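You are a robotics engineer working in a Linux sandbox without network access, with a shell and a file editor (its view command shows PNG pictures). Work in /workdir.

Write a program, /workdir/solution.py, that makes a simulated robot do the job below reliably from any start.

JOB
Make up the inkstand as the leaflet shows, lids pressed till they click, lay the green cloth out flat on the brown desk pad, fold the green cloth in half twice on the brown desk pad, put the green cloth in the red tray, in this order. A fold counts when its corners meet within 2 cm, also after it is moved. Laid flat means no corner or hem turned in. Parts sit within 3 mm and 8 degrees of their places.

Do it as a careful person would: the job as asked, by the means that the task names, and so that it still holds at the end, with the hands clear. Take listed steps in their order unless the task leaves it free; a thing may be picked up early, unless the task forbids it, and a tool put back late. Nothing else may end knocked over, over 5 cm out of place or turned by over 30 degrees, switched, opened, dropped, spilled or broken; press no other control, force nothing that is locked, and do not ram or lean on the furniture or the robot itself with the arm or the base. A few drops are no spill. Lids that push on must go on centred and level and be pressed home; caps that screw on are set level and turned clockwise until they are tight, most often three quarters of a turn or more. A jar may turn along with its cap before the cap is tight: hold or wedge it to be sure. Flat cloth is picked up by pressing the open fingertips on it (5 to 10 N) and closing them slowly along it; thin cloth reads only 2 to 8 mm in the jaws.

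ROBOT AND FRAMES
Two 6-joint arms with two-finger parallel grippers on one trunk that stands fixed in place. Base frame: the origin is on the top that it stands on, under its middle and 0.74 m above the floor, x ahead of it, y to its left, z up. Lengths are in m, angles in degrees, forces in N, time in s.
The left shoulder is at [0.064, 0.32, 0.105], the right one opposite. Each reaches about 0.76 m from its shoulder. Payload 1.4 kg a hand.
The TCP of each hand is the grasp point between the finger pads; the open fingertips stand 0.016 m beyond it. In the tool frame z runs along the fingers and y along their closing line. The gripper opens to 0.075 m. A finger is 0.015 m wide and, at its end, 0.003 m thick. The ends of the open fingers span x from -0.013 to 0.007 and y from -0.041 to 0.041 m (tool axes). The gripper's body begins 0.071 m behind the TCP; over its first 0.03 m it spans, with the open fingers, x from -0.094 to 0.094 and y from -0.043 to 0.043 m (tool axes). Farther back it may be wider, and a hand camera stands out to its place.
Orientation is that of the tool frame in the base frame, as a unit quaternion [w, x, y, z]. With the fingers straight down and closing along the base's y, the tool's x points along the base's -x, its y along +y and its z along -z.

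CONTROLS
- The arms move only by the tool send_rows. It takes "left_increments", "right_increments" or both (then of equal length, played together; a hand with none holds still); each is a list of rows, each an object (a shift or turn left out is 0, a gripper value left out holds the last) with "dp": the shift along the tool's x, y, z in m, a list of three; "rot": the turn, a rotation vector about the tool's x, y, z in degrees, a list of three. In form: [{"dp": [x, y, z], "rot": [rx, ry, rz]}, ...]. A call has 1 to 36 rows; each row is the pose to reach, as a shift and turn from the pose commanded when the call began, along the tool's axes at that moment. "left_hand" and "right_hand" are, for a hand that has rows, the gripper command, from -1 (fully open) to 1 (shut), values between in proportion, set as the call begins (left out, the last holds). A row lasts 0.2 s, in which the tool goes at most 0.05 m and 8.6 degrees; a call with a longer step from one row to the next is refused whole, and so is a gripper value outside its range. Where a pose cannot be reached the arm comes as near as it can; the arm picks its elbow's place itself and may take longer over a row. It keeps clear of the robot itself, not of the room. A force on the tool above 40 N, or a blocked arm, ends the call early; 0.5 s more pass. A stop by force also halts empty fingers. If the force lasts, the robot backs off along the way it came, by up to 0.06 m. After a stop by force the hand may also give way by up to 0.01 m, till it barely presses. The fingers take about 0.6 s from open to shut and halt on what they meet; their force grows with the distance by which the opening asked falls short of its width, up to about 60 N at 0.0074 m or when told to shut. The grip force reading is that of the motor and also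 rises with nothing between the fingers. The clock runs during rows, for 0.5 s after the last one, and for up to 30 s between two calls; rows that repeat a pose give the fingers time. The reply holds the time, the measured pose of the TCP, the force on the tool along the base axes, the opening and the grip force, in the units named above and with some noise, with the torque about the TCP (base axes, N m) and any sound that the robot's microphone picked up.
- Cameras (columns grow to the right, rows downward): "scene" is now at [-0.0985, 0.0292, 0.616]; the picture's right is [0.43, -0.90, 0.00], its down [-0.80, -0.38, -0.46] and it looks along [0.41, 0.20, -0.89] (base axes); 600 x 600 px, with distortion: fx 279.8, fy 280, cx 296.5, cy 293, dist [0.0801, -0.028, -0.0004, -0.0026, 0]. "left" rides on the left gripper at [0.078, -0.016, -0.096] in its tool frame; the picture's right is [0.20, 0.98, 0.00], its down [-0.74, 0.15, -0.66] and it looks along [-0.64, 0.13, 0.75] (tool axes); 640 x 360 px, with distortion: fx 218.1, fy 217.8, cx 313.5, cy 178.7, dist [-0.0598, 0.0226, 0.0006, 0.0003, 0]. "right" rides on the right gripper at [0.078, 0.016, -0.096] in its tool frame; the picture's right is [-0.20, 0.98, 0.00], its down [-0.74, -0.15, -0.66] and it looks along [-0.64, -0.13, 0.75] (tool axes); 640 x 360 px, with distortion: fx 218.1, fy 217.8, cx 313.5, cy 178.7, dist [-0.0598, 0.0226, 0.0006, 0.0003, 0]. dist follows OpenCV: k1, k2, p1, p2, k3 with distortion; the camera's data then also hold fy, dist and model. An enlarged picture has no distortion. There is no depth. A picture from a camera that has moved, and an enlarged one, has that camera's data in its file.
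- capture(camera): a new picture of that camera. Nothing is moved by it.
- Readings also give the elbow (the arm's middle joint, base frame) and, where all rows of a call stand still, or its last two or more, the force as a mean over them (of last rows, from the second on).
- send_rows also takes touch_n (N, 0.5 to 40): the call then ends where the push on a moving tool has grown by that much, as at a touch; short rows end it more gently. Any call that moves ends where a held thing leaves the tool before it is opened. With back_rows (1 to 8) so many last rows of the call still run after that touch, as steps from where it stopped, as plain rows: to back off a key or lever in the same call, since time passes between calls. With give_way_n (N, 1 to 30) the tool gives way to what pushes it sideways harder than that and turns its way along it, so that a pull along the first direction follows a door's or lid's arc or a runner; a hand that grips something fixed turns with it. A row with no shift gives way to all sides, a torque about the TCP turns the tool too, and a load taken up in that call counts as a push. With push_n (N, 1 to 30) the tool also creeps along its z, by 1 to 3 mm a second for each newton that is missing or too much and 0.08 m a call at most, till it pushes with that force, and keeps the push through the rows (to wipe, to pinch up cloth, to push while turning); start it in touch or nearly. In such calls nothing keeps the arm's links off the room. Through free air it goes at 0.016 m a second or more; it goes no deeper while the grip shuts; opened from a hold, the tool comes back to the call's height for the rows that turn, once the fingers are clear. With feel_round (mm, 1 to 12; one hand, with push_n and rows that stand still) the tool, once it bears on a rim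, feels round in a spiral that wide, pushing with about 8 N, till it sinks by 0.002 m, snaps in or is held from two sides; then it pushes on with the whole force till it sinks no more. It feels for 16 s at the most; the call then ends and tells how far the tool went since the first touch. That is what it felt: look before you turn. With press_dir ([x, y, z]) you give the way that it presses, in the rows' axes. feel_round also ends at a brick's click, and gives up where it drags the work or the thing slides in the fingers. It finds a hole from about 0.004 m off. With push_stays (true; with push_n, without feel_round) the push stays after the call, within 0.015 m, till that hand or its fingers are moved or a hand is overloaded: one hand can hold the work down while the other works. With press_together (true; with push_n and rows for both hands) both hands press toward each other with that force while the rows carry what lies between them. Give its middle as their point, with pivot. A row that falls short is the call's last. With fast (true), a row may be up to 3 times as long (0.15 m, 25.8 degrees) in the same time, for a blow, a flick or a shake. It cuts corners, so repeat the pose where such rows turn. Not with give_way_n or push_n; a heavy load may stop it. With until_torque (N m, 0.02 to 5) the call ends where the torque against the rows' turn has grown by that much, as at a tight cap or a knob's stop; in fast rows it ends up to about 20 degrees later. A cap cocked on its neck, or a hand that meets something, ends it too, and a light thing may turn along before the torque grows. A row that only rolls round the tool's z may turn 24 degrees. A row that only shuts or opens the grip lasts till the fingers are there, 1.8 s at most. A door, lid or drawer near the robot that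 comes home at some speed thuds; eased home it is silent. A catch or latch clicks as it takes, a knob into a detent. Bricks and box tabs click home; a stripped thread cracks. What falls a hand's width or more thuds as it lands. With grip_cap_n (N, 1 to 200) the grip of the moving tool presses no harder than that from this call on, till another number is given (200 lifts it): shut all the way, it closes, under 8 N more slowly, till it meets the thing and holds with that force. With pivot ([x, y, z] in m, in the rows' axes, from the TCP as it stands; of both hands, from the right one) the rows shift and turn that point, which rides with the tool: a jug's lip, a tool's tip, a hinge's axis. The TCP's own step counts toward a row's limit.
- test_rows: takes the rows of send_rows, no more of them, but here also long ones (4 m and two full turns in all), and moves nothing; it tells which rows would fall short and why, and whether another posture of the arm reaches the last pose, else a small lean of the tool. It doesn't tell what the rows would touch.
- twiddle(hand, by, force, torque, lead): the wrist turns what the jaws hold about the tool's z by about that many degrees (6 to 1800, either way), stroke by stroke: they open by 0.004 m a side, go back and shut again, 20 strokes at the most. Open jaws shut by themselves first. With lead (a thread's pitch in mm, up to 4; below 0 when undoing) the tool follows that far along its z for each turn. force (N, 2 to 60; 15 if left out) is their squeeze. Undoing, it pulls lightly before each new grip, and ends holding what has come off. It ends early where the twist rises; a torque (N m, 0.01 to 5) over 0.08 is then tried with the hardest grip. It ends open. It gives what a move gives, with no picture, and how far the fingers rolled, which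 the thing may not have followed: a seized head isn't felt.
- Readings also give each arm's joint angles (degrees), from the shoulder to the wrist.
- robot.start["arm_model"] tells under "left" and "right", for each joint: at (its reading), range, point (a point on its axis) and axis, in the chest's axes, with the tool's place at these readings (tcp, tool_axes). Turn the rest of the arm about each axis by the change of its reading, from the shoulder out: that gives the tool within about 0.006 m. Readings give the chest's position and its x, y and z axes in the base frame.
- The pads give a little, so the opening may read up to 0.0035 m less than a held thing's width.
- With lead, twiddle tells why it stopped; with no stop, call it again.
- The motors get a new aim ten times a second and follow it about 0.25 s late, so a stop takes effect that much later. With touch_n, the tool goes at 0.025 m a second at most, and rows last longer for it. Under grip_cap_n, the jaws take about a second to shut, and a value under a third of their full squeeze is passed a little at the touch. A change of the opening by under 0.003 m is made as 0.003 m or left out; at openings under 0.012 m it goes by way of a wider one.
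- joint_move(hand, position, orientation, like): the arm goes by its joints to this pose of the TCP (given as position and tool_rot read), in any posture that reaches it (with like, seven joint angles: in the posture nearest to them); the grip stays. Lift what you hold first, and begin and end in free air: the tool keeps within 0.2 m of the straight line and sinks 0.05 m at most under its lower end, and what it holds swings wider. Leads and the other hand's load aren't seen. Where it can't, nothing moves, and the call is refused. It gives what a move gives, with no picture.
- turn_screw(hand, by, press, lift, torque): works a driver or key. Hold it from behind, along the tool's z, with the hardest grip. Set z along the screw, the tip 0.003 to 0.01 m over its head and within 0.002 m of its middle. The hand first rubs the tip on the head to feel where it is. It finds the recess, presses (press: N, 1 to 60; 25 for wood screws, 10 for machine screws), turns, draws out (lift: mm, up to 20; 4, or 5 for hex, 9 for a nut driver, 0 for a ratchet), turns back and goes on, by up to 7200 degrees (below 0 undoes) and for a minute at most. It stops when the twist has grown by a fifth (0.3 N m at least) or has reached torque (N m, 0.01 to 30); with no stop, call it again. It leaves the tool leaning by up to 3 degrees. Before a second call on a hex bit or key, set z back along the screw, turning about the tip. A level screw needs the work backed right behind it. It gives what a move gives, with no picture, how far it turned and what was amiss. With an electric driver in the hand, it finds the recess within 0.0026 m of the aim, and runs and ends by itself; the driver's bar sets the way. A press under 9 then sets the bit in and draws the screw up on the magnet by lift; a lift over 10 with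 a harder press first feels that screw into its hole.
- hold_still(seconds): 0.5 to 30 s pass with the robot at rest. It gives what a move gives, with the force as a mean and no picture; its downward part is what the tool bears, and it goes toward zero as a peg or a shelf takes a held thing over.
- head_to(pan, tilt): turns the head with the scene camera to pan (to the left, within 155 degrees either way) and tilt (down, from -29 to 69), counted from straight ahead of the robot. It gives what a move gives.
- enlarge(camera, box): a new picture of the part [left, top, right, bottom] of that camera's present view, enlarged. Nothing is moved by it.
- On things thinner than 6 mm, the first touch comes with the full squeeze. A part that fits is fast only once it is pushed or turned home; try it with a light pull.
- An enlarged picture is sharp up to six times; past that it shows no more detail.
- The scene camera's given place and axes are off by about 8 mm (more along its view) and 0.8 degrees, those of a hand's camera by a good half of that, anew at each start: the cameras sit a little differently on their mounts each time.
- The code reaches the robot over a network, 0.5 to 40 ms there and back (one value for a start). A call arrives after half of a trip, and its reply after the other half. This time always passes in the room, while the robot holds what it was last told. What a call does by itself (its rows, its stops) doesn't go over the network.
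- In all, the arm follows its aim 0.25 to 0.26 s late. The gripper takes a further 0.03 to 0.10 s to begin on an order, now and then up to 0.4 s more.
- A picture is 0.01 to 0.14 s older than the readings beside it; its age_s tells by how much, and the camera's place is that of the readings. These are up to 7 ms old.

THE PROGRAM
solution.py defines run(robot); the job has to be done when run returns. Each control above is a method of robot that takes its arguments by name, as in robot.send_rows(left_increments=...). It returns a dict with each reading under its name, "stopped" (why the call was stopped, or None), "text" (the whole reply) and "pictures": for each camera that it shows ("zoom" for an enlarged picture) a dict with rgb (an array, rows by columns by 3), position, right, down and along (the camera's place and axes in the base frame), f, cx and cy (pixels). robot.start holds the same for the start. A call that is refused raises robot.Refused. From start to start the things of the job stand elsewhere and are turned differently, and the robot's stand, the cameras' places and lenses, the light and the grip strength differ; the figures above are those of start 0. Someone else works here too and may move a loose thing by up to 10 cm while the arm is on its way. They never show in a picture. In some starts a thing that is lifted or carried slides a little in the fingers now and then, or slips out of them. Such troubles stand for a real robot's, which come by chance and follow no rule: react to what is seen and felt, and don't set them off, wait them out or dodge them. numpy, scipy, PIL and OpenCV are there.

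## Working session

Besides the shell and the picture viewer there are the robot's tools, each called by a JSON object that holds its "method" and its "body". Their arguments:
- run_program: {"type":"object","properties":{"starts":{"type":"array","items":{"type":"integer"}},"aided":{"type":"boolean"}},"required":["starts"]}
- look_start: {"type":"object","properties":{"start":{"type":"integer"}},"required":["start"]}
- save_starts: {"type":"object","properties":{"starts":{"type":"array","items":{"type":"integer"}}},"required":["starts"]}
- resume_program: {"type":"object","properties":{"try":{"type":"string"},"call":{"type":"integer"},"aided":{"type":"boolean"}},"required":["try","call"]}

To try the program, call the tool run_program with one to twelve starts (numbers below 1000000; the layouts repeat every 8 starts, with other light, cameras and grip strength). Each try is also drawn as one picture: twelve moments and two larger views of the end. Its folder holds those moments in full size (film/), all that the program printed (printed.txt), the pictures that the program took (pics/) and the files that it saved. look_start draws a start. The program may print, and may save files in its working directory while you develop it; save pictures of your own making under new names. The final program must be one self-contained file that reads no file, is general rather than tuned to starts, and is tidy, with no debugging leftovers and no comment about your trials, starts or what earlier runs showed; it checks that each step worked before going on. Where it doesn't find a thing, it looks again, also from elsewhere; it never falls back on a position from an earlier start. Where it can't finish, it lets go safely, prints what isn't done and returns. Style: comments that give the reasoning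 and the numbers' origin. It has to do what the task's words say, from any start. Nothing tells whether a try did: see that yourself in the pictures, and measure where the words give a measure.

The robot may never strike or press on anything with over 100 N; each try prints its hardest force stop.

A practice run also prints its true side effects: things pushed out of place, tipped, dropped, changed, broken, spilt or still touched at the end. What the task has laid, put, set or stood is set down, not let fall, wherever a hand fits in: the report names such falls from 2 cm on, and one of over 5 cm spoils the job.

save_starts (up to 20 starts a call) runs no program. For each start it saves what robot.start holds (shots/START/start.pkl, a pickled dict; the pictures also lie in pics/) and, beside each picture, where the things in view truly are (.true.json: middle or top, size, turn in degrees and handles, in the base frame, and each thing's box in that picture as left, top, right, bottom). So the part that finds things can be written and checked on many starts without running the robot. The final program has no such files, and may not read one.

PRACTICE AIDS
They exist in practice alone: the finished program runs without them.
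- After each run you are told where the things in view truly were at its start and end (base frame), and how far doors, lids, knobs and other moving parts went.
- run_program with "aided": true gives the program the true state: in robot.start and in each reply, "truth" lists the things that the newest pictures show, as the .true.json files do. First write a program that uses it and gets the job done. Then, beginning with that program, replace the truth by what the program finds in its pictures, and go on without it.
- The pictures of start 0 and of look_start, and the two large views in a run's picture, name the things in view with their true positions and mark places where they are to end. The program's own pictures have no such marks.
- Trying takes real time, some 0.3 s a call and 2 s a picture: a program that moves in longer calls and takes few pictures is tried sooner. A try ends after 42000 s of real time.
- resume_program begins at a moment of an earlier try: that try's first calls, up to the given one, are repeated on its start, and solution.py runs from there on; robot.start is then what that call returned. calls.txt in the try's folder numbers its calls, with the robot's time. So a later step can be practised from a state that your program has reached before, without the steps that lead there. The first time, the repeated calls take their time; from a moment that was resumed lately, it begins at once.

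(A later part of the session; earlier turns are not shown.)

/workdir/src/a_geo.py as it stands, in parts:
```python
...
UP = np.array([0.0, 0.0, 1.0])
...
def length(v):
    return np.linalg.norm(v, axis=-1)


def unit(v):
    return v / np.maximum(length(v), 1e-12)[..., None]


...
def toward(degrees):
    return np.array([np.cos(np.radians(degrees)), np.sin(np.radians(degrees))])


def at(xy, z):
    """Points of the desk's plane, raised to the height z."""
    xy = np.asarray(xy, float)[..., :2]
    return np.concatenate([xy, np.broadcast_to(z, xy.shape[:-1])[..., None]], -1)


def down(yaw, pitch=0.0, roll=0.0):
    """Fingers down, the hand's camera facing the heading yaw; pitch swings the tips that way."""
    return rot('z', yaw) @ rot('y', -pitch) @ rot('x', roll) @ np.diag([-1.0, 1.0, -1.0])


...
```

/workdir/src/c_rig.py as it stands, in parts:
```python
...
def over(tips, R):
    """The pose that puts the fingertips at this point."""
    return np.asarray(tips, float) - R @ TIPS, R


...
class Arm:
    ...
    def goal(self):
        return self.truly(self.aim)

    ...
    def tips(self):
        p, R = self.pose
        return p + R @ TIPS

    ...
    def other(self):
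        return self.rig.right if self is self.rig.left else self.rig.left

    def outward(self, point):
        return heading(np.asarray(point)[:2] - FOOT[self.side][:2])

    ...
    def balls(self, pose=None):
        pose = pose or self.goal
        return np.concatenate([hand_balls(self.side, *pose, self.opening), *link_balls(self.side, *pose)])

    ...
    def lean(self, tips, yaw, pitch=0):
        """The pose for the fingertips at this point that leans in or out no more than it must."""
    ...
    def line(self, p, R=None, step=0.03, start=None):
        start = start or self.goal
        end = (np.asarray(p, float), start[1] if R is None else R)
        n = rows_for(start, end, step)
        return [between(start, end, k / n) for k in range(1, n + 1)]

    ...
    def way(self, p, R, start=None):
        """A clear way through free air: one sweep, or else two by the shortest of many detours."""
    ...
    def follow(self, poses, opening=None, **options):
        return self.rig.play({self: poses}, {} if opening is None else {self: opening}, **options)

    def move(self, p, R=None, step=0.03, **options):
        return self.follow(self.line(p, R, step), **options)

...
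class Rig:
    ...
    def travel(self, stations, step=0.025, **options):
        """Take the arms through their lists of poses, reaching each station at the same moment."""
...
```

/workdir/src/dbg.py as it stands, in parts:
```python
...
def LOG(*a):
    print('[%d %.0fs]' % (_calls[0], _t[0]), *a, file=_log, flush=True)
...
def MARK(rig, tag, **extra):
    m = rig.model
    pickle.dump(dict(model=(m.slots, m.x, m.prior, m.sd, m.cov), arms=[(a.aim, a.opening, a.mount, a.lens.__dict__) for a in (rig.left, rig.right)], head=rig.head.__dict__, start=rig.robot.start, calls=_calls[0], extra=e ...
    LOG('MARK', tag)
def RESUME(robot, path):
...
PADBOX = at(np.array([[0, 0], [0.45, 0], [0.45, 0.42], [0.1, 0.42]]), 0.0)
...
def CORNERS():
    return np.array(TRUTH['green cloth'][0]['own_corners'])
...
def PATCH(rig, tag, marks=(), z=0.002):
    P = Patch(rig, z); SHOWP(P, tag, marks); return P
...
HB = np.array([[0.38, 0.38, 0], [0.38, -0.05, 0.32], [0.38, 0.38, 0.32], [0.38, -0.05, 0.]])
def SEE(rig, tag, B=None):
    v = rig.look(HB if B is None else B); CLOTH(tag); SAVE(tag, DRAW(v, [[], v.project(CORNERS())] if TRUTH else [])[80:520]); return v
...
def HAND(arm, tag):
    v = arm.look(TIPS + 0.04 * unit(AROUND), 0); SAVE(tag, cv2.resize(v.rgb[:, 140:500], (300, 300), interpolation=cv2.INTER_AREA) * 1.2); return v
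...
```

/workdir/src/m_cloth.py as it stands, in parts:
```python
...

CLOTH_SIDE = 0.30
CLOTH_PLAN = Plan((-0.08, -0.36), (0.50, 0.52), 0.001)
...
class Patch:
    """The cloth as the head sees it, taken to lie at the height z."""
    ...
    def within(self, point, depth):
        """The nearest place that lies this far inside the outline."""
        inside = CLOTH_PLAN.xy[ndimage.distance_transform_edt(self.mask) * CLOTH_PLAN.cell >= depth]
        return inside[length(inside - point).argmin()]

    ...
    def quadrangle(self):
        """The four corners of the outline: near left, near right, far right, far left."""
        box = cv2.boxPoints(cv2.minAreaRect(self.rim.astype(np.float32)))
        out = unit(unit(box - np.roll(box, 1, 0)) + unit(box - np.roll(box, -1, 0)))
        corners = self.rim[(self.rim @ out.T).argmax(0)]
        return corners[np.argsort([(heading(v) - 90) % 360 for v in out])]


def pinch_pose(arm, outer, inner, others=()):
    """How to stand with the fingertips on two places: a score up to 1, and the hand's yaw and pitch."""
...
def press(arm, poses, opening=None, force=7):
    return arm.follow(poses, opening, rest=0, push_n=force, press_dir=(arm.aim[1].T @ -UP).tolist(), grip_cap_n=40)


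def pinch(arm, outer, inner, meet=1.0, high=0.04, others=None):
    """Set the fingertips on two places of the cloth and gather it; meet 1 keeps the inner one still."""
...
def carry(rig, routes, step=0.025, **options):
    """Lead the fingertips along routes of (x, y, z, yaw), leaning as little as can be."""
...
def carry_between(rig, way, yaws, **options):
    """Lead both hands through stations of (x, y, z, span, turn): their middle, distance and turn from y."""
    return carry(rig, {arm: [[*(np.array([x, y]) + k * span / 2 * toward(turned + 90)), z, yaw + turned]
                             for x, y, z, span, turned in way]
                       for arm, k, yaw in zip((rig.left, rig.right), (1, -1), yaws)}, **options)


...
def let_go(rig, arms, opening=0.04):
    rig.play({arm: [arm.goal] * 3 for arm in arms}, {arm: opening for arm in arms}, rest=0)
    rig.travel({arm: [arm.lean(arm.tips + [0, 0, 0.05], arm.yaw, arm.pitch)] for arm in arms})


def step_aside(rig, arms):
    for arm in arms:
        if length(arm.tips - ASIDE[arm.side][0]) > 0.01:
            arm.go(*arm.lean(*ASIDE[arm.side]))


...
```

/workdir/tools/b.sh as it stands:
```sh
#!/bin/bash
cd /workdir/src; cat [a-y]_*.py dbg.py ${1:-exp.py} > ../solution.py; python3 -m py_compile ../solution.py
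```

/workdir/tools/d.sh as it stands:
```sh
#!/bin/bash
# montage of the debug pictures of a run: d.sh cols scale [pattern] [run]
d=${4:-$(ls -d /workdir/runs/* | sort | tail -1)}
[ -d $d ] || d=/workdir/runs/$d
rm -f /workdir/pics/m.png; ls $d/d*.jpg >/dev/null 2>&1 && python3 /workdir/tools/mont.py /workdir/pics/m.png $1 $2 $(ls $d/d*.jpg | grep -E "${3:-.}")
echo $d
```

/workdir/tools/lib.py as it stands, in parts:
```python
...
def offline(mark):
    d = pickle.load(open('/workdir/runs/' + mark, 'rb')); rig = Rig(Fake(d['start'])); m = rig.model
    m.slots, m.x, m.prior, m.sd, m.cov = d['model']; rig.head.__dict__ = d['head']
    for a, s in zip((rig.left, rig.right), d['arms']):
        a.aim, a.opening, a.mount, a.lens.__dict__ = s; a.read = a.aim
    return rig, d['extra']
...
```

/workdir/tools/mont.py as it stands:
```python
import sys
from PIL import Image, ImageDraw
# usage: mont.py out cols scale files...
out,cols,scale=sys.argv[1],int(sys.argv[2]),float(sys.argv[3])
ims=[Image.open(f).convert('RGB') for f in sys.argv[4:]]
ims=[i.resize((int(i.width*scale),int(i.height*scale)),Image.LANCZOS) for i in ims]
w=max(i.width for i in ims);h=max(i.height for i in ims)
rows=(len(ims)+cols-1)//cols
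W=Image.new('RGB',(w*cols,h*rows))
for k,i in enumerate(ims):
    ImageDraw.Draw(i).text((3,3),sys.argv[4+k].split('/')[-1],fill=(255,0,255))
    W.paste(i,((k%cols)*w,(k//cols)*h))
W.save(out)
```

View /workdir/pics/m.png

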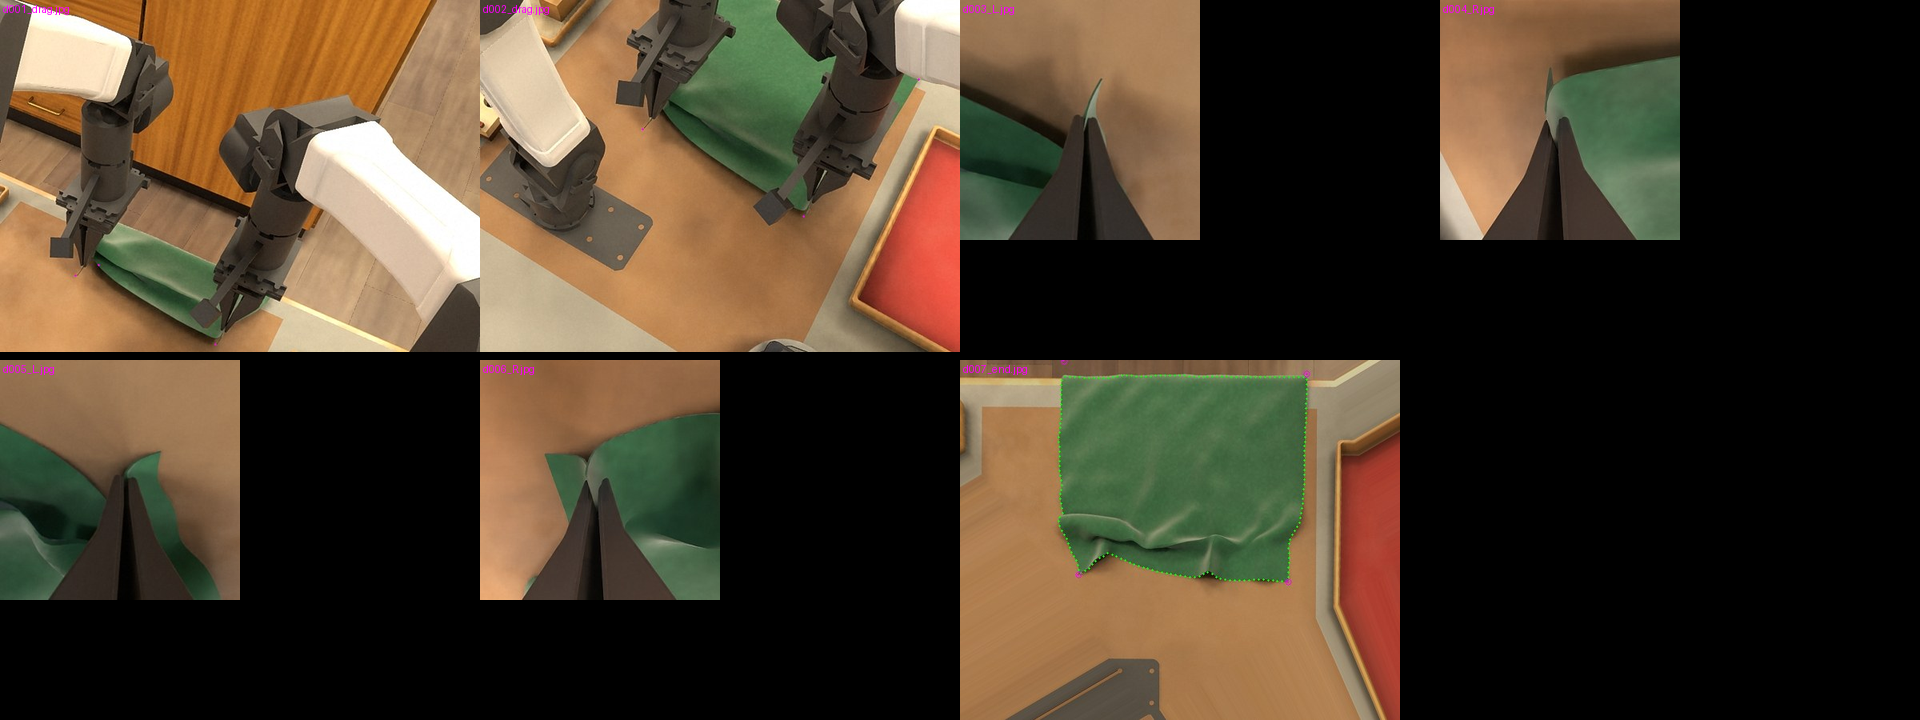

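```bash
cd /workdir && cat > src/exp.py <<'EOF'
def set_on(arm, spot, yaw=0):
    arm.yaw, arm.pitch = yaw, 0
    path = arm.way(*arm.lean(at(spot, 0.04), yaw))
    arm.follow(path + arm.line(*arm.lean(at(spot, 0.006), yaw), 0.015, path[-1]), 0.001)
    press(arm, [arm.goal] * 5, force=3)
    LOG('set', arm.side, arm.tips, arm.force)
def lift(rig, arms):
    rig.travel({arm: [arm.lean(arm.tips + [0, 0, 0.04], arm.yaw, arm.pitch)] for arm in arms})
def main(robot):
    rig, e = RESUME(robot, '/workdir/runs/034_start0/mark_end.pkl'); L, R = rig.left, rig.right
    P = Patch(rig); q = P.quadrangle(); LOG(q)
    a, b = P.within(q[0], 0.013), P.within(q[1], 0.013)
    set_on(R, b); set_on(L, a)
    zl, zr = L.tips[2], R.tips[2]
    for x, s in [(0.19, 0.25), (0.17, 0.27), (0.15, 0.285), (0.135, 0.29)]:
        carry(rig, {L: [[x, 0.16 + s / 2, zl, 0]], R: [[x, 0.16 - s / 2, zr, 0]]}, 0.012)
        LOG(x, s, L.force, R.force, L.tips, R.tips)
    SEE(rig, 'drag', PADBOX)
    lift(rig, [L, R])
    step_aside(rig, [R, L])
    PATCH(rig, 'end'); MARK(rig, 'end')
EOF
tools/b.sh
```

```text
(no output)
```

{"method": "resume_program", "body": {"try": "034_start0", "call": 141, "aided": true}}

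```text
start 0: the program ran to its end; ended at 227 s after 11 calls; force stops 0; side effects: signing cloth is still touched; picture: runs/035_start0/film.png
truly, at the start (base frame, m): inkstand base middle [0.11, 0.538, 0.015], turned 94.0 degrees; inkwell middle [0.278, 0.631, 0.027], turned 97.0 degrees; pen socket middle [0.375, 0.525, 0.022], turned 92.0 degrees; desk pen middle [0.355, 0.474, 0.066], turned 92.0 degrees; inkwell middle [0.35, 0.634, 0.027], turned 88.0 degrees; pen socket middle [0.259, 0.522, 0.022], turned 92.0 degrees; desk pen middle [0.283, 0.471, 0.066], turned 92.0 degrees; sand shaker middle [0.317, 0.524, 0.028], turned 92.0 degrees; inkwell lid middle [0.351, 0.574, 0.015], turned 92.0 degrees; inkwell lid middle [0.279, 0.571, 0.015], turned 92.0 degrees; green cloth middle [0.185, 0.217, 0.025], its own corners [[0.276, 0.157, 0.006], [0.256, 0.236, 0.001], [0.128, 0.3, 0.001], [0.152, 0.144, 0.001]], 18% lying open; brown desk pad top [0.2, 0.215, 0.0], turned 90.0 degrees; red tray inside top [0.235, -0.137, 0.005], turned 90.0 degrees; inkstand leaflet middle [-0.139, 0.569, 0.133], turned 78.0 degrees; red tray middle [0.235, -0.137, 0.011], turned 90.0 degrees; inkstand parts tray middle [0.316, 0.558, 0.019], turned 92.0 degrees
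truly, at the end (base frame, m): inkstand base middle [0.11, 0.538, 0.015], turned 94.0 degrees; inkwell middle [0.278, 0.631, 0.027], turned 97.0 degrees; desk pen middle [0.355, 0.474, 0.066], turned 92.0 degrees; green cloth middle [0.287, 0.171, 0.002], its own corners [[0.456, 0.024, -0.003], [0.427, 0.329, 0.009], [0.121, 0.307, 0.005], [0.14, 0.007, 0.001]], 96% lying open; brown desk pad top [0.2, 0.215, 0.0], turned 90.0 degrees; red tray inside top [0.235, -0.137, 0.005], turned 90.0 degrees; red tray middle [0.235, -0.137, 0.011], turned 90.0 degrees; inkstand parts tray middle [0.316, 0.558, 0.019], turned 92.0 degrees; inkstand leaflet middle [-0.139, 0.569, 0.133], turned 78.0 degrees
```

```bash
cd /workdir && d=$(tools/d.sh 4 1); cut -c1-230 $d/log.txt
```

```text
[144 211s] [[0.2039 0.3005]
 [0.1924 0.0401]
 [0.4468 0.0163]
 [0.448  0.3199]]
[146 217s] set right [0.2042 0.0508 0.0024] [2.  2.4 4. ]
[148 221s] set left [0.2239 0.2926 0.0013] [0.9 0.8 2.4]
[149 223s] 0.19 0.25 [ 0.8 -0.2  6. ] [2.2 3.2 4.6] [0.1849 0.2869 0.005 ] [0.1923 0.0387 0.0023]
[150 224s] 0.17 0.27 [ 0.2 -0.6  5.8] [3.3 2.6 3. ] [0.1638 0.2943 0.0084] [0.1722 0.0287 0.0021]
[150 224s] carry left tilt [42] ease 0.34
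[151 226s] 0.15 0.285 [ 5.8 -2.5 21.5] [1.8 2.4 4.1] [0.1405 0.3008 0.021 ] [0.1521 0.0215 0.0021]
[151 226s] carry left tilt [39] ease -0.07
[152 227s]    >> send_rows ["left hand out of reach, approached as far as the arm can: row 3 (row 3: the arm would meet the robot's body; short by 0.005 m and 9.0 degrees)"]
[152 227s] FAILED Trouble('a pose was out of reach') [('main', 1239), ('carry', 987), ('travel', 709), ('play', 699)]
```

View /workdir/pics/m.png

```text
The path /workdir/pics/m.png does not exist. Please provide a valid path.
```

```bash
cd /workdir
cat > /tmp/t.py <<'EOF'
exec(open('/workdir/tools/lib.py').read())
rig,e=offline('034_start0/mark_end.pkl'); L,R=rig.left,rig.right
L.opening=0.001
for x, s in [(0.2239,0.265),(0.19, 0.25), (0.17, 0.27), (0.15, 0.285)]:
    p,Rm=L.lean([x,0.16+s/2,0.0013],0); print(x,Rm[:,2], Rm[2])
for arm,c,d in [(R,(0.12,0.168),90),(L,(0.12,0.168),90),(L,(0.395,0.168),90),(R,(0.258,0.03),0),(L,(0.258,0.305),0),(R,(0.21,0.168),90),(R,(0.27,0.168),90),(L,(0.27,0.168),90),(L,(0.33,0.168),90)]:
    c=np.array(c);print(arm.side,c,pinch_pose(arm,c+0.025*toward(d),c-0.025*toward(d)))
EOF
python3 /tmp/t.py
cat > src/exp.py <<'EOF'
def set_on(arm, spot, yaw=0):
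    arm.yaw, arm.pitch = yaw, 0
    path = arm.way(*arm.lean(at(spot, 0.04), yaw))
    arm.follow(path + arm.line(*arm.lean(at(spot, 0.006), yaw), 0.015, path[-1]), 0.04)
    press(arm, [arm.goal] * 5, force=3)
    LOG('set', arm.side, arm.tips, arm.force)
def lift(rig, arms):
    rig.travel({arm: [arm.lean(arm.tips + [0, 0, 0.04], arm.yaw, arm.pitch)] for arm in arms})
def main(robot):
    rig, e = RESUME(robot, '/workdir/runs/034_start0/mark_end.pkl'); L, R = rig.left, rig.right
    _calls[0] = 153
    for a in (L, R): a.aim = a.read; a.opening = 0.001
    rig.travel({a: [(a.goal[0] + [0.01, -0.01, 0.04], a.goal[1])] for a in (L, R)})
    step_aside(rig, [R, L])
    P = PATCH(rig, 'a'); q = P.quadrangle(); LOG(q)
    set_on(R, [0.17, 0.04]); set_on(L, [0.19, 0.21])
    carry(rig, {a: [[*(a.tips + [-0.028, 0.005, 0]), 0]] for a in (L, R)}, 0.012)
    lift(rig, [L, R])
    step_aside(rig, [R, L])
    PATCH(rig, 'end'); MARK(rig, 'end')
EOF
tools/b.sh
```

```text
0.2239 [-0.0523  0.0024 -0.9986] [ 0.0523  0.0024 -0.9986]
0.19 [-0.356   0.0411 -0.9336] [ 0.356   0.0411 -0.9336]
0.17 [-0.5872  0.0267 -0.809 ] [ 0.5872  0.0267 -0.809 ]
0.15 [-0.6689 -0.0186 -0.7431] [ 0.6689 -0.0186 -0.7431]
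right [0.12  0.168] (0.9525784909311696, 2.842170943040401e-14, 5)
left [0.12  0.168] (0.9701705103313428, -5.684341886080802e-14, 0)
left [0.395 0.168] (0.9960591572511921, 1.4210854715202004e-14, 0)
right [0.258 0.03 ] (0.9952163981498463, 90.00000000000001, 0)
left [0.258 0.305] (0.9512202933835017, 90.00000000000001, 0)
right [0.21  0.168] (0.9223140275570665, 1.4210854715202004e-14, 15)
right [0.27  0.168] (0.8628070119280872, 7.499999999999972, 20)
left [0.27  0.168] (0.9915440527000321, 7.105427357601002e-15, 0)
left [0.33  0.168] (0.9943083506565507, 2.1316282072803006e-14, 0)
```

{"method": "resume_program", "body": {"try": "035_start0", "call": 152, "aided": true}}

```text
start 0: the program ran to its end; ended at 256 s after 16 calls; force stops 0; side effects: none; picture: runs/036_start0/film.png
truly, at the start (base frame, m): inkstand base middle [0.11, 0.538, 0.015], turned 94.0 degrees; inkwell middle [0.278, 0.631, 0.027], turned 97.0 degrees; pen socket middle [0.375, 0.525, 0.022], turned 92.0 degrees; desk pen middle [0.355, 0.474, 0.066], turned 92.0 degrees; inkwell middle [0.35, 0.634, 0.027], turned 88.0 degrees; pen socket middle [0.259, 0.522, 0.022], turned 92.0 degrees; desk pen middle [0.283, 0.471, 0.066], turned 92.0 degrees; sand shaker middle [0.317, 0.524, 0.028], turned 92.0 degrees; inkwell lid middle [0.351, 0.574, 0.015], turned 92.0 degrees; inkwell lid middle [0.279, 0.571, 0.015], turned 92.0 degrees; green cloth middle [0.185, 0.217, 0.025], its own corners [[0.276, 0.157, 0.006], [0.256, 0.236, 0.001], [0.128, 0.3, 0.001], [0.152, 0.144, 0.001]], 18% lying open; brown desk pad top [0.2, 0.215, 0.0], turned 90.0 degrees; red tray inside top [0.235, -0.137, 0.005], turned 90.0 degrees; inkstand leaflet middle [-0.139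, 0.569, 0.133], turned 78.0 degrees; red tray middle [0.235, -0.137, 0.011], turned 90.0 degrees; inkstand parts tray middle [0.316, 0.558, 0.019], turned 92.0 degrees
truly, at the end (base frame, m): inkstand base middle [0.11, 0.538, 0.015], turned 94.0 degrees; inkwell middle [0.278, 0.631, 0.027], turned 97.0 degrees; pen socket middle [0.375, 0.525, 0.022], turned 92.0 degrees; desk pen middle [0.355, 0.474, 0.066], turned 92.0 degrees; inkwell middle [0.35, 0.634, 0.027], turned 88.0 degrees; pen socket middle [0.259, 0.522, 0.022], turned 92.0 degrees; desk pen middle [0.283, 0.471, 0.066], turned 92.0 degrees; sand shaker middle [0.317, 0.524, 0.028], turned 92.0 degrees; inkwell lid middle [0.351, 0.574, 0.015], turned 92.0 degrees; inkwell lid middle [0.279, 0.571, 0.015], turned 92.0 degrees; green cloth middle [0.274, 0.169, 0.001], its own corners [[0.433, 0.009, 0.001], [0.424, 0.317, 0.009], [0.116, 0.322, 0.001], [0.119, 0.015, 0.001]], 97% lying open; brown desk pad top [0.2, 0.215, 0.0], turned 90.0 degrees; red tray inside top [0.235, -0.137, 0.005], turned 90.0 degrees; inkstand parts tray middle [0.316, 0.558, 0.019], turned 92.0 degrees; red tray middle [0.235, -0.137, 0.011], turned 90.0 degrees
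```

```bash
cd /workdir && d=$(tools/d.sh 4 1.3); cut -c1-230 $d/log.txt
```

```text
[158 235s] CLOTH 1 a area 1.05 [[0.456, 0.024, -0.003], [0.427, 0.329, 0.009], [0.121, 0.307, 0.005], [0.142, 0.01, 0.001]] 0.96 0.016 {}
[158 235s] [[0.1273 0.3071]
 [0.1427 0.0108]
 [0.4505 0.023 ]
 [0.4342 0.3285]]
[160 241s] set right [0.17   0.0389 0.0021] [0.6 0.4 5.1]
[162 246s] set left [0.1896 0.209  0.0029] [0.1 0.3 1.2]
[168 255s] CLOTH 2 end area 1.08 [[0.433, 0.009, 0.001], [0.424, 0.317, 0.009], [0.116, 0.322, 0.001], [0.119, 0.015, 0.001]] 0.97 0.01 {}
[168 255s] MARK end
```

View /workdir/pics/m.png

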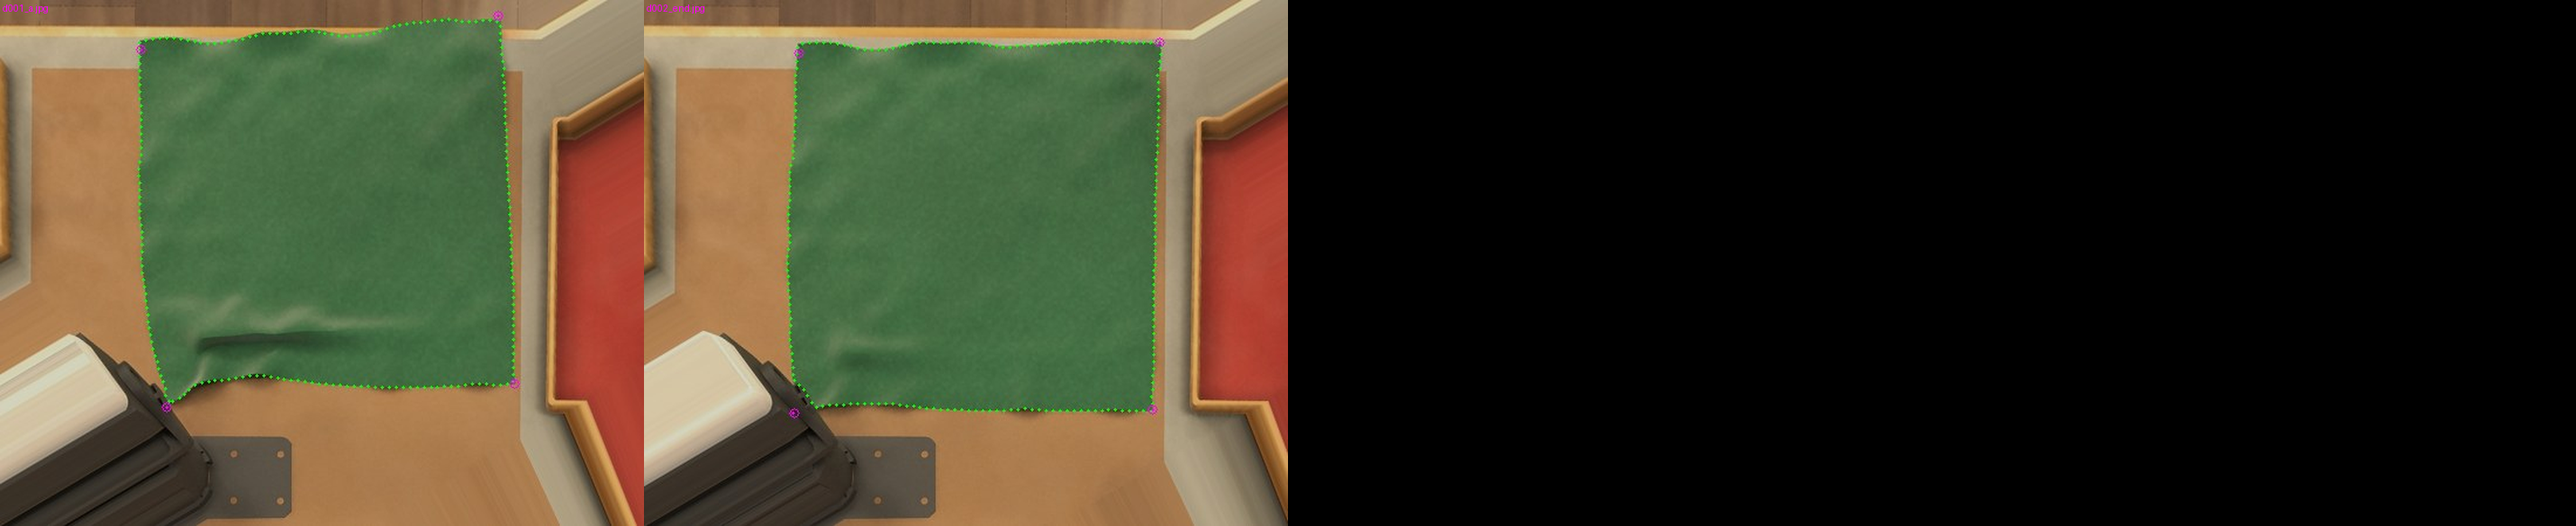

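```bash
cd /workdir && sed -i 's/^CLOTH_SIDE = 0.30/CLOTH_SIDE = 0.31/' src/m_cloth.py && cat > src/exp.py <<'EOF'
def main(robot):
    rig, e = RESUME(robot, '/workdir/runs/036_start0/mark_end.pkl'); L, R = rig.left, rig.right
    P = Patch(rig); c = CORNERS()[:, :2]
    for arm, a, b, k in ((R, c[3], c[0], 1), (L, c[2], c[1], -1)):
        m, d = (a + b) / 2 + [0, k * 0.018], unit(b - a)
        pinch(arm, m + 0.025 * d, m - 0.025 * d, 0.0)
    span = length(L.tips - R.tips); y = (L.tips + R.tips)[1] / 2
    carry_between(rig, [(0.28, y, 0.10, span, 0), (0.33, y, 0.16, span, 0), (0.38, y, 0.16, span, 0)], (90, 90))
    SEE(rig, 'hang', HB - [0, 0, 0.05]); MARK(rig, 'hang')
    carry_between(rig, [(0.33, y, 0.11, span, 0), (0.26, y, 0.04, span, 0), (0.22, y, 0.008, span, 0)], (90, 90))
    SEE(rig, 'low', PADBOX); HAND(L, 'L'); HAND(R, 'R')
    let_go(rig, [L, R], 0.06)
    step_aside(rig, [R, L])
    PATCH(rig, 'end'); MARK(rig, 'end')
EOF
tools/b.sh
```

```text
(no output)
```

{"method": "resume_program", "body": {"try": "036_start0", "call": 168, "aided": true}}

```text
start 0: the program ran to its end; ended at 291 s after 23 calls; force stops 0; side effects: none; picture: runs/037_start0/film.png
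truly, at the start (base frame, m): inkstand base middle [0.11, 0.538, 0.015], turned 94.0 degrees; inkwell middle [0.278, 0.631, 0.027], turned 97.0 degrees; pen socket middle [0.375, 0.525, 0.022], turned 92.0 degrees; desk pen middle [0.355, 0.474, 0.066], turned 92.0 degrees; inkwell middle [0.35, 0.634, 0.027], turned 88.0 degrees; pen socket middle [0.259, 0.522, 0.022], turned 92.0 degrees; desk pen middle [0.283, 0.471, 0.066], turned 92.0 degrees; sand shaker middle [0.317, 0.524, 0.028], turned 92.0 degrees; inkwell lid middle [0.351, 0.574, 0.015], turned 92.0 degrees; inkwell lid middle [0.279, 0.571, 0.015], turned 92.0 degrees; green cloth middle [0.185, 0.217, 0.025], its own corners [[0.276, 0.157, 0.006], [0.256, 0.236, 0.001], [0.128, 0.3, 0.001], [0.152, 0.144, 0.001]], 18% lying open; brown desk pad top [0.2, 0.215, 0.0], turned 90.0 degrees; red tray inside top [0.235, -0.137, 0.005], turned 90.0 degrees; inkstand leaflet middle [-0.139, 0.569, 0.133], turned 78.0 degrees; red tray middle [0.235, -0.137, 0.011], turned 90.0 degrees; inkstand parts tray middle [0.316, 0.558, 0.019], turned 92.0 degrees
truly, at the end (base frame, m): inkstand base middle [0.11, 0.538, 0.015], turned 94.0 degrees; pen socket middle [0.375, 0.525, 0.022], turned 92.0 degrees; desk pen middle [0.355, 0.474, 0.066], turned 92.0 degrees; pen socket middle [0.259, 0.522, 0.022], turned 92.0 degrees; desk pen middle [0.283, 0.471, 0.066], turned 92.0 degrees; sand shaker middle [0.317, 0.524, 0.028], turned 92.0 degrees; inkwell lid middle [0.351, 0.574, 0.015], turned 92.0 degrees; green cloth middle [0.286, 0.17, 0.004], its own corners [[0.344, 0.012, 0.001], [0.355, 0.315, 0.019], [0.354, 0.326, 0.001], [0.341, 0.015, 0.001]], 48% lying open; brown desk pad top [0.2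, 0.215, 0.0], turned 90.0 degrees; red tray inside top [0.235, -0.137, 0.005], turned 90.0 degrees; inkstand parts tray middle [0.316, 0.558, 0.019], turned 92.0 degrees; red tray middle [0.235, -0.137, 0.011], turned 90.0 degrees
```

```bash
cd /workdir && d=$(tools/d.sh 3 0.9); cut -c1-230 $d/log.txt
```

```text
[175 266s] pinch right [0.276 0.03 ] score 0.99 yaw 89 pitch 0 z 2.1 width 0.002
[179 276s] pinch left [0.27   0.3015] score 0.95 yaw 89 pitch 0 z -0.2 width 0.002
[181 278s] CLOTH hang [[0.387, 0.012, 0.023], [0.391, 0.312, 0.025], [0.362, 0.324, 0.019], [0.37, 0.026, 0.022]] 0.1 0.179 {}
[181 278s] MARK hang
[183 282s] CLOTH low [[0.335, 0.009, 0.001], [0.354, 0.315, 0.019], [0.354, 0.326, 0.001], [0.334, 0.013, 0.001]] 0.47 0.024 {}
[191 291s] CLOTH 5 end area 0.48 [[0.344, 0.012, 0.001], [0.355, 0.315, 0.019], [0.354, 0.326, 0.001], [0.341, 0.015, 0.001]] 0.48 0.019 {}
[191 291s] MARK end
```

View /workdir/pics/m.png

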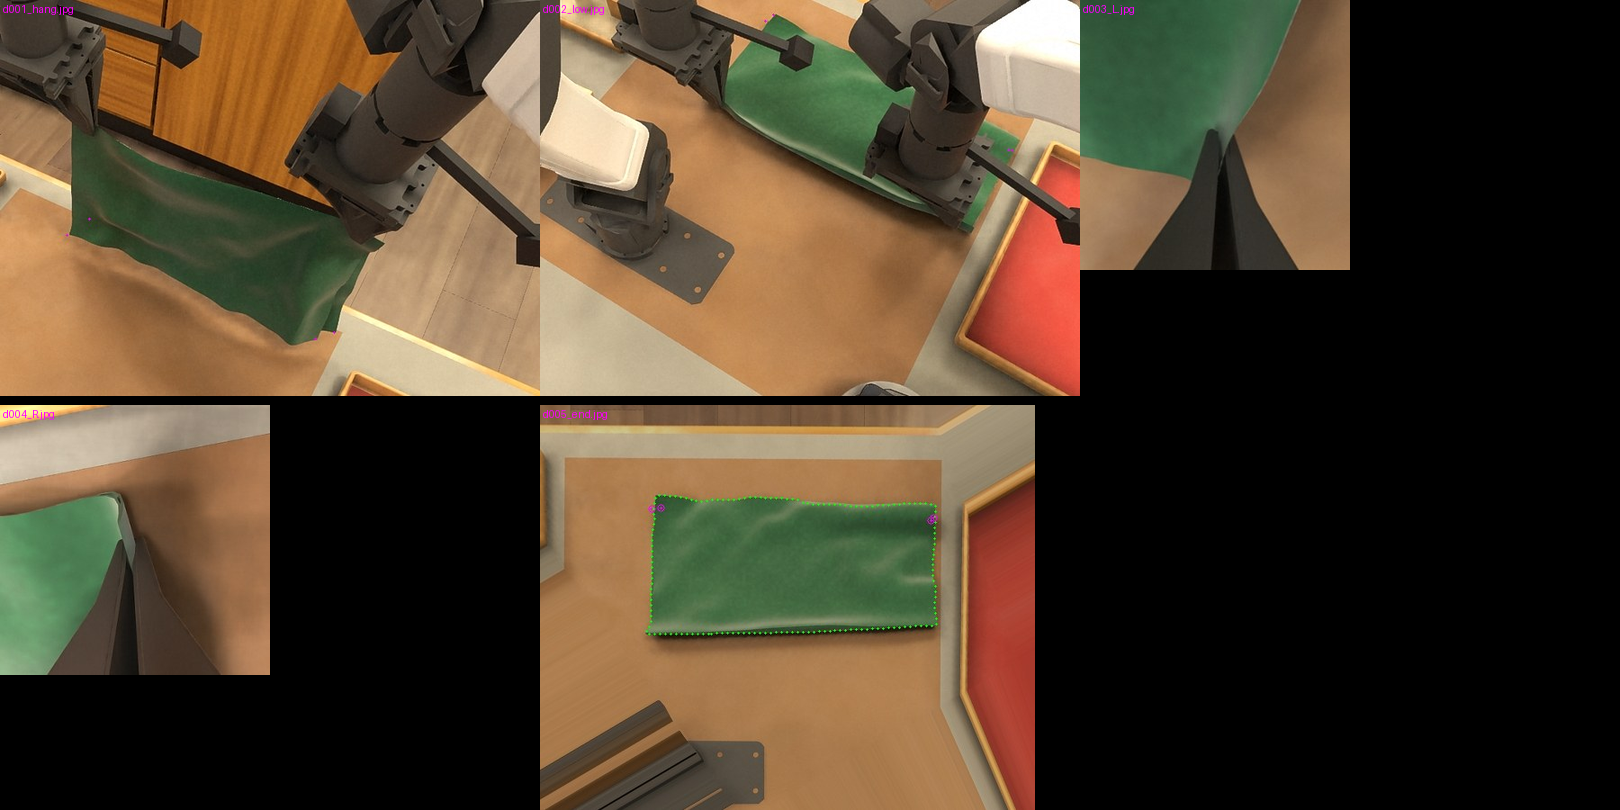

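```bash
cd /workdir && cat > src/exp.py <<'EOF'
def main(robot):
    rig, e = RESUME(robot, '/workdir/runs/037_start0/mark_hang.pkl'); L, R = rig.left, rig.right
    span = length(L.tips - R.tips); y = (L.tips + R.tips)[1] / 2
    carry_between(rig, [(0.48, y, 0.16, span, 0), (0.48, y, 0.06, span + 0.004, 0)], (90, 90))
    LOG(L.force, R.force)
    carry_between(rig, [(0.43, y, 0.025, span + 0.004, 0), (0.25, y, 0.02, span + 0.004, 0), (0.215, y, 0.006, span + 0.004, 0)], (90, 90))
    SEE(rig, 'low', PADBOX)
    let_go(rig, [L, R], 0.06)
    step_aside(rig, [R, L])
    P = PATCH(rig, 'end'); MARK(rig, 'strip')
    q = P.quadrangle(); LOG(q)
    m, d = q.mean(0), unit(q[0] + q[3] - q[1] - q[2])
    pinch(L, m + 0.025 * d, m - 0.025 * d, 0.0)
    carry(rig, {L: [[*m, 0.17, L.yaw]]})
    SEE(rig, 'hang', HB - [0.08, 0, 0.05]); MARK(rig, 'hang2')
EOF
tools/b.sh
```

```text
(no output)
```

{"method": "resume_program", "body": {"try": "037_start0", "call": 181, "aided": true}}

```text
start 0: the program ran to its end; ended at 308 s after 16 calls; force stops 0; side effects: signing cloth is still touched; picture: runs/038_start0/film.png
truly, at the start (base frame, m): inkstand base middle [0.11, 0.538, 0.015], turned 94.0 degrees; inkwell middle [0.278, 0.631, 0.027], turned 97.0 degrees; pen socket middle [0.375, 0.525, 0.022], turned 92.0 degrees; desk pen middle [0.355, 0.474, 0.066], turned 92.0 degrees; inkwell middle [0.35, 0.634, 0.027], turned 88.0 degrees; pen socket middle [0.259, 0.522, 0.022], turned 92.0 degrees; desk pen middle [0.283, 0.471, 0.066], turned 92.0 degrees; sand shaker middle [0.317, 0.524, 0.028], turned 92.0 degrees; inkwell lid middle [0.351, 0.574, 0.015], turned 92.0 degrees; inkwell lid middle [0.279, 0.571, 0.015], turned 92.0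 degrees; green cloth middle [0.185, 0.217, 0.025], its own corners [[0.276, 0.157, 0.006], [0.256, 0.236, 0.001], [0.128, 0.3, 0.001], [0.152, 0.144, 0.001]], 18% lying open; brown desk pad top [0.2, 0.215, 0.0], turned 90.0 degrees; red tray inside top [0.235, -0.137, 0.005], turned 90.0 degrees; inkstand leaflet middle [-0.139, 0.569, 0.133], turned 78.0 degrees; red tray middle [0.235, -0.137, 0.011], turned 90.0 degrees; inkstand parts tray middle [0.316, 0.558, 0.019], turned 92.0 degrees
truly, at the end (base frame, m): inkstand base middle [0.11, 0.538, 0.015], turned 94.0 degrees; inkwell middle [0.278, 0.631, 0.027], turned 97.0 degrees; pen socket middle [0.375, 0.525, 0.022], turned 92.0 degrees; desk pen middle [0.355, 0.474, 0.066], turned 92.0 degrees; inkwell middle [0.35, 0.634, 0.027], turned 88.0 degrees; pen socket middle [0.259, 0.522, 0.022], turned 92.0 degrees; desk pen middle [0.283, 0.471, 0.066], turned 92.0 degrees; sand shaker middle [0.317, 0.524, 0.028], turned 92.0 degrees; inkwell lid middle [0.351, 0.574, 0.015], turned 92.0 degrees; inkwell lid middle [0.279, 0.571, 0.015], turned 92.0 degrees; green cloth middle [0.283, 0.175, 0.072], its own corners [[0.357, 0.188, 0.033], [0.32, 0.21, 0.038], [0.308, 0.283, 0.001], [0.293, 0.07, 0.001]], 20% lying open; brown desk pad top [0.2, 0.215, 0.0], turned 90.0 degrees; red tray inside top [0.235, -0.137, 0.005], turned 90.0 degrees; red tray middle [0.235, -0.137, 0.011], turned 90.0 degrees; inkstand parts tray middle [0.316, 0.558, 0.019], turned 92.0 degrees
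```

```bash
cd /workdir && d=$(tools/d.sh 3 1); cut -c1-230 $d/log.txt
```

```text
[183 283s] [-3.2  0.5 -1.1] [2.5 2.6 0.3]
[185 287s] CLOTH low [[0.359, 0.008, 0.001], [0.353, 0.319, 0.008], [0.354, 0.329, 0.001], [0.356, 0.014, 0.001]] 0.49 0.023 {}
[191 296s] CLOTH 2 end area 0.53 [[0.359, 0.008, 0.001], [0.353, 0.319, 0.008], [0.354, 0.329, 0.001], [0.356, 0.014, 0.001]] 0.53 0.01 {}
[191 296s] MARK strip
[191 296s] [[0.2053 0.3278]
 [0.2014 0.0121]
 [0.3579 0.0089]
 [0.3536 0.3257]]
[195 305s] pinch left [0.2795 0.1686] score 0.99 yaw 0 pitch 0 z 1.0 width 0.0018
[197 308s] CLOTH hang [[0.357, 0.188, 0.033], [0.32, 0.21, 0.038], [0.308, 0.283, 0.001], [0.293, 0.07, 0.001]] 0.2 0.19 {}
[197 308s] MARK hang2
```

View /workdir/pics/m.png

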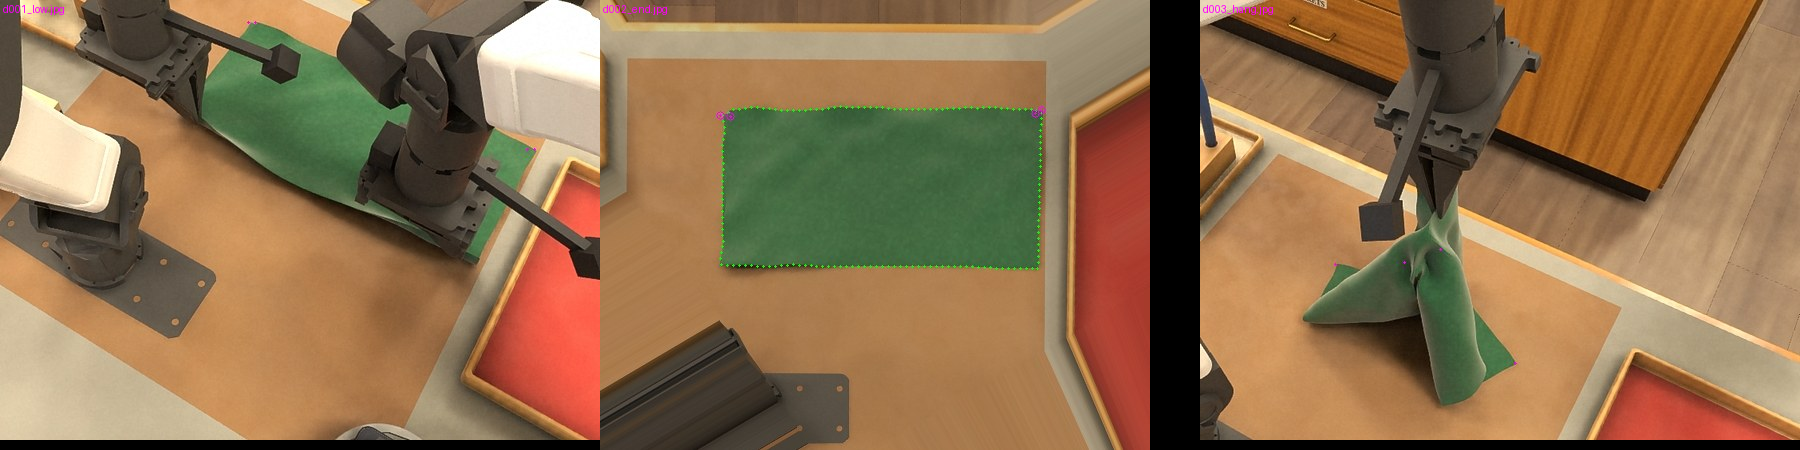

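```bash
cd /workdir
cat > src/exp.py <<'EOF'
def trial(arm, a, b, force, meet=0.0, cap=40, steps=1):
    a, b = np.array(a), np.array(b)
    score, arm.yaw, arm.pitch = pinch_pose(arm, a, b, arm.other.balls())
    R, spot, w = down(arm.yaw, arm.pitch), (a + b) / 2, min(length(a - b) - 0.003, 0.075)
    path = arm.way(*over(at(spot, 0.035), R))
    arm.follow(path + arm.line(*over(at(spot, 0.006), R), 0.015, path[-1]), w)
    press(arm, [arm.goal] * 6, force=force); z = arm.tips[2]
    p, R = arm.goal
    slide = meet * np.sign(R[:2, 1] @ (b - a)) * R[:, 1] * w / 2
    arm.follow([(p + slide * min(k / 3, 1), R) for k in range(1, 7 if cap > 8 else 14)], 0.0, rest=0, push_n=force, press_dir=(arm.aim[1].T @ -UP).tolist(), grip_cap_n=cap)
    w1 = arm.width
    arm.follow([(arm.goal[0] + UP * (0.004 + force / 2000), R)] * 3, 0.0, rest=0, grip_cap_n=40)
    LOG('trial', a, b, force, meet, cap, 'z %.1f' % (z * 1000), w1, arm.width); HAND(arm, 'h')
    press(arm, [arm.goal] * 4, force=force)
    p, R = arm.goal
    press(arm, [(p - slide * min(k / 3, 1), R) for k in range(1, 6)], w, force)
    arm.move(arm.goal[0] + 0.04 * UP)
def main(robot):
    rig, e = RESUME(robot, '/workdir/runs/038_start0/mark_strip.pkl'); L, R = rig.left, rig.right
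    trial(L, (0.345, 0.145), (0.345, 0.195), 7)
    trial(L, (0.345, 0.145), (0.345, 0.195), 14)
    trial(L, (0.345, 0.145), (0.345, 0.195), 25)
    trial(L, (0.37, 0.10), (0.31, 0.10), 7, 1.0)
    trial(L, (0.19, 0.17), (0.25, 0.17), 7, 1.0)
    step_aside(rig, [L]); PATCH(rig, 'end')
EOF
tools/b.sh
```

```text
(no output)
```

{"method": "resume_program", "body": {"try": "038_start0", "call": 191, "aided": true}}

```text
start 0: the program ran to its end; ended at 365 s after 44 calls; force stops 0; side effects: none; picture: runs/039_start0/film.png
truly, at the start (base frame, m): inkstand base middle [0.11, 0.538, 0.015], turned 94.0 degrees; inkwell middle [0.278, 0.631, 0.027], turned 97.0 degrees; pen socket middle [0.375, 0.525, 0.022], turned 92.0 degrees; desk pen middle [0.355, 0.474, 0.066], turned 92.0 degrees; inkwell middle [0.35, 0.634, 0.027], turned 88.0 degrees; pen socket middle [0.259, 0.522, 0.022], turned 92.0 degrees; desk pen middle [0.283, 0.471, 0.066], turned 92.0 degrees; sand shaker middle [0.317, 0.524, 0.028], turned 92.0 degrees; inkwell lid middle [0.351, 0.574, 0.015], turned 92.0 degrees; inkwell lid middle [0.279, 0.571, 0.015], turned 92.0 degrees; green cloth middle [0.185, 0.217, 0.025], its own corners [[0.276, 0.157, 0.006], [0.256, 0.236, 0.001], [0.128, 0.3, 0.001], [0.152, 0.144, 0.001]], 18% lying open; brown desk pad top [0.2, 0.215, 0.0], turned 90.0 degrees; red tray inside top [0.235, -0.137, 0.005], turned 90.0 degrees; inkstand leaflet middle [-0.139, 0.569, 0.133], turned 78.0 degrees; red tray middle [0.235, -0.137, 0.011], turned 90.0 degrees; inkstand parts tray middle [0.316, 0.558, 0.019], turned 92.0 degrees
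truly, at the end (base frame, m): inkstand base middle [0.11, 0.538, 0.015], turned 94.0 degrees; pen socket middle [0.375, 0.525, 0.022], turned 92.0 degrees; desk pen middle [0.355, 0.474, 0.066], turned 92.0 degrees; pen socket middle [0.259, 0.522, 0.022], turned 92.0 degrees; desk pen middle [0.283, 0.471, 0.066], turned 92.0 degrees; sand shaker middle [0.317, 0.524, 0.028], turned 92.0 degrees; inkwell lid middle [0.351, 0.574, 0.015], turned 92.0 degrees; green cloth middle [0.309, 0.174, 0.003], its own corners [[0.381, 0.035, 0.002], [0.363, 0.321, 0.011], [0.356, 0.342, 0.001], [0.404, 0.035, 0.001]], 49% lying open; brown desk pad top [0.2, 0.215, 0.0], turned 90.0 degrees; red tray inside top [0.235, -0.137, 0.005], turned 90.0 degrees; inkstand parts tray middle [0.316, 0.558, 0.019], turned 92.0 degrees; red tray middle [0.235, -0.137, 0.011], turned 90.0 degrees
```

```bash
cd /workdir && d=$(tools/d.sh 3 1); cut -c1-230 $d/log.txt
```

```text
[196 307s] trial [0.345 0.145] [0.345 0.195] 7 0.0 40 z 1.3 0.0032 0.0032
[204 319s] trial [0.345 0.145] [0.345 0.195] 14 0.0 40 z 0.6 0.0032 0.0032
[212 331s] trial [0.345 0.145] [0.345 0.195] 25 0.0 40 z -1.4 0.0117 0.0112
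[220 344s] trial [0.37 0.1 ] [0.31 0.1 ] 7 1.0 40 z 1.4 0.0067 0.0022
[228 356s] trial [0.19 0.17] [0.25 0.17] 7 1.0 40 z 0.8 0.0002 0.0
[235 365s] CLOTH 6 end area 0.49 [[0.381, 0.035, 0.002], [0.363, 0.321, 0.011], [0.356, 0.342, 0.001], [0.404, 0.035, 0.001]] 0.49 0.023 {}
```

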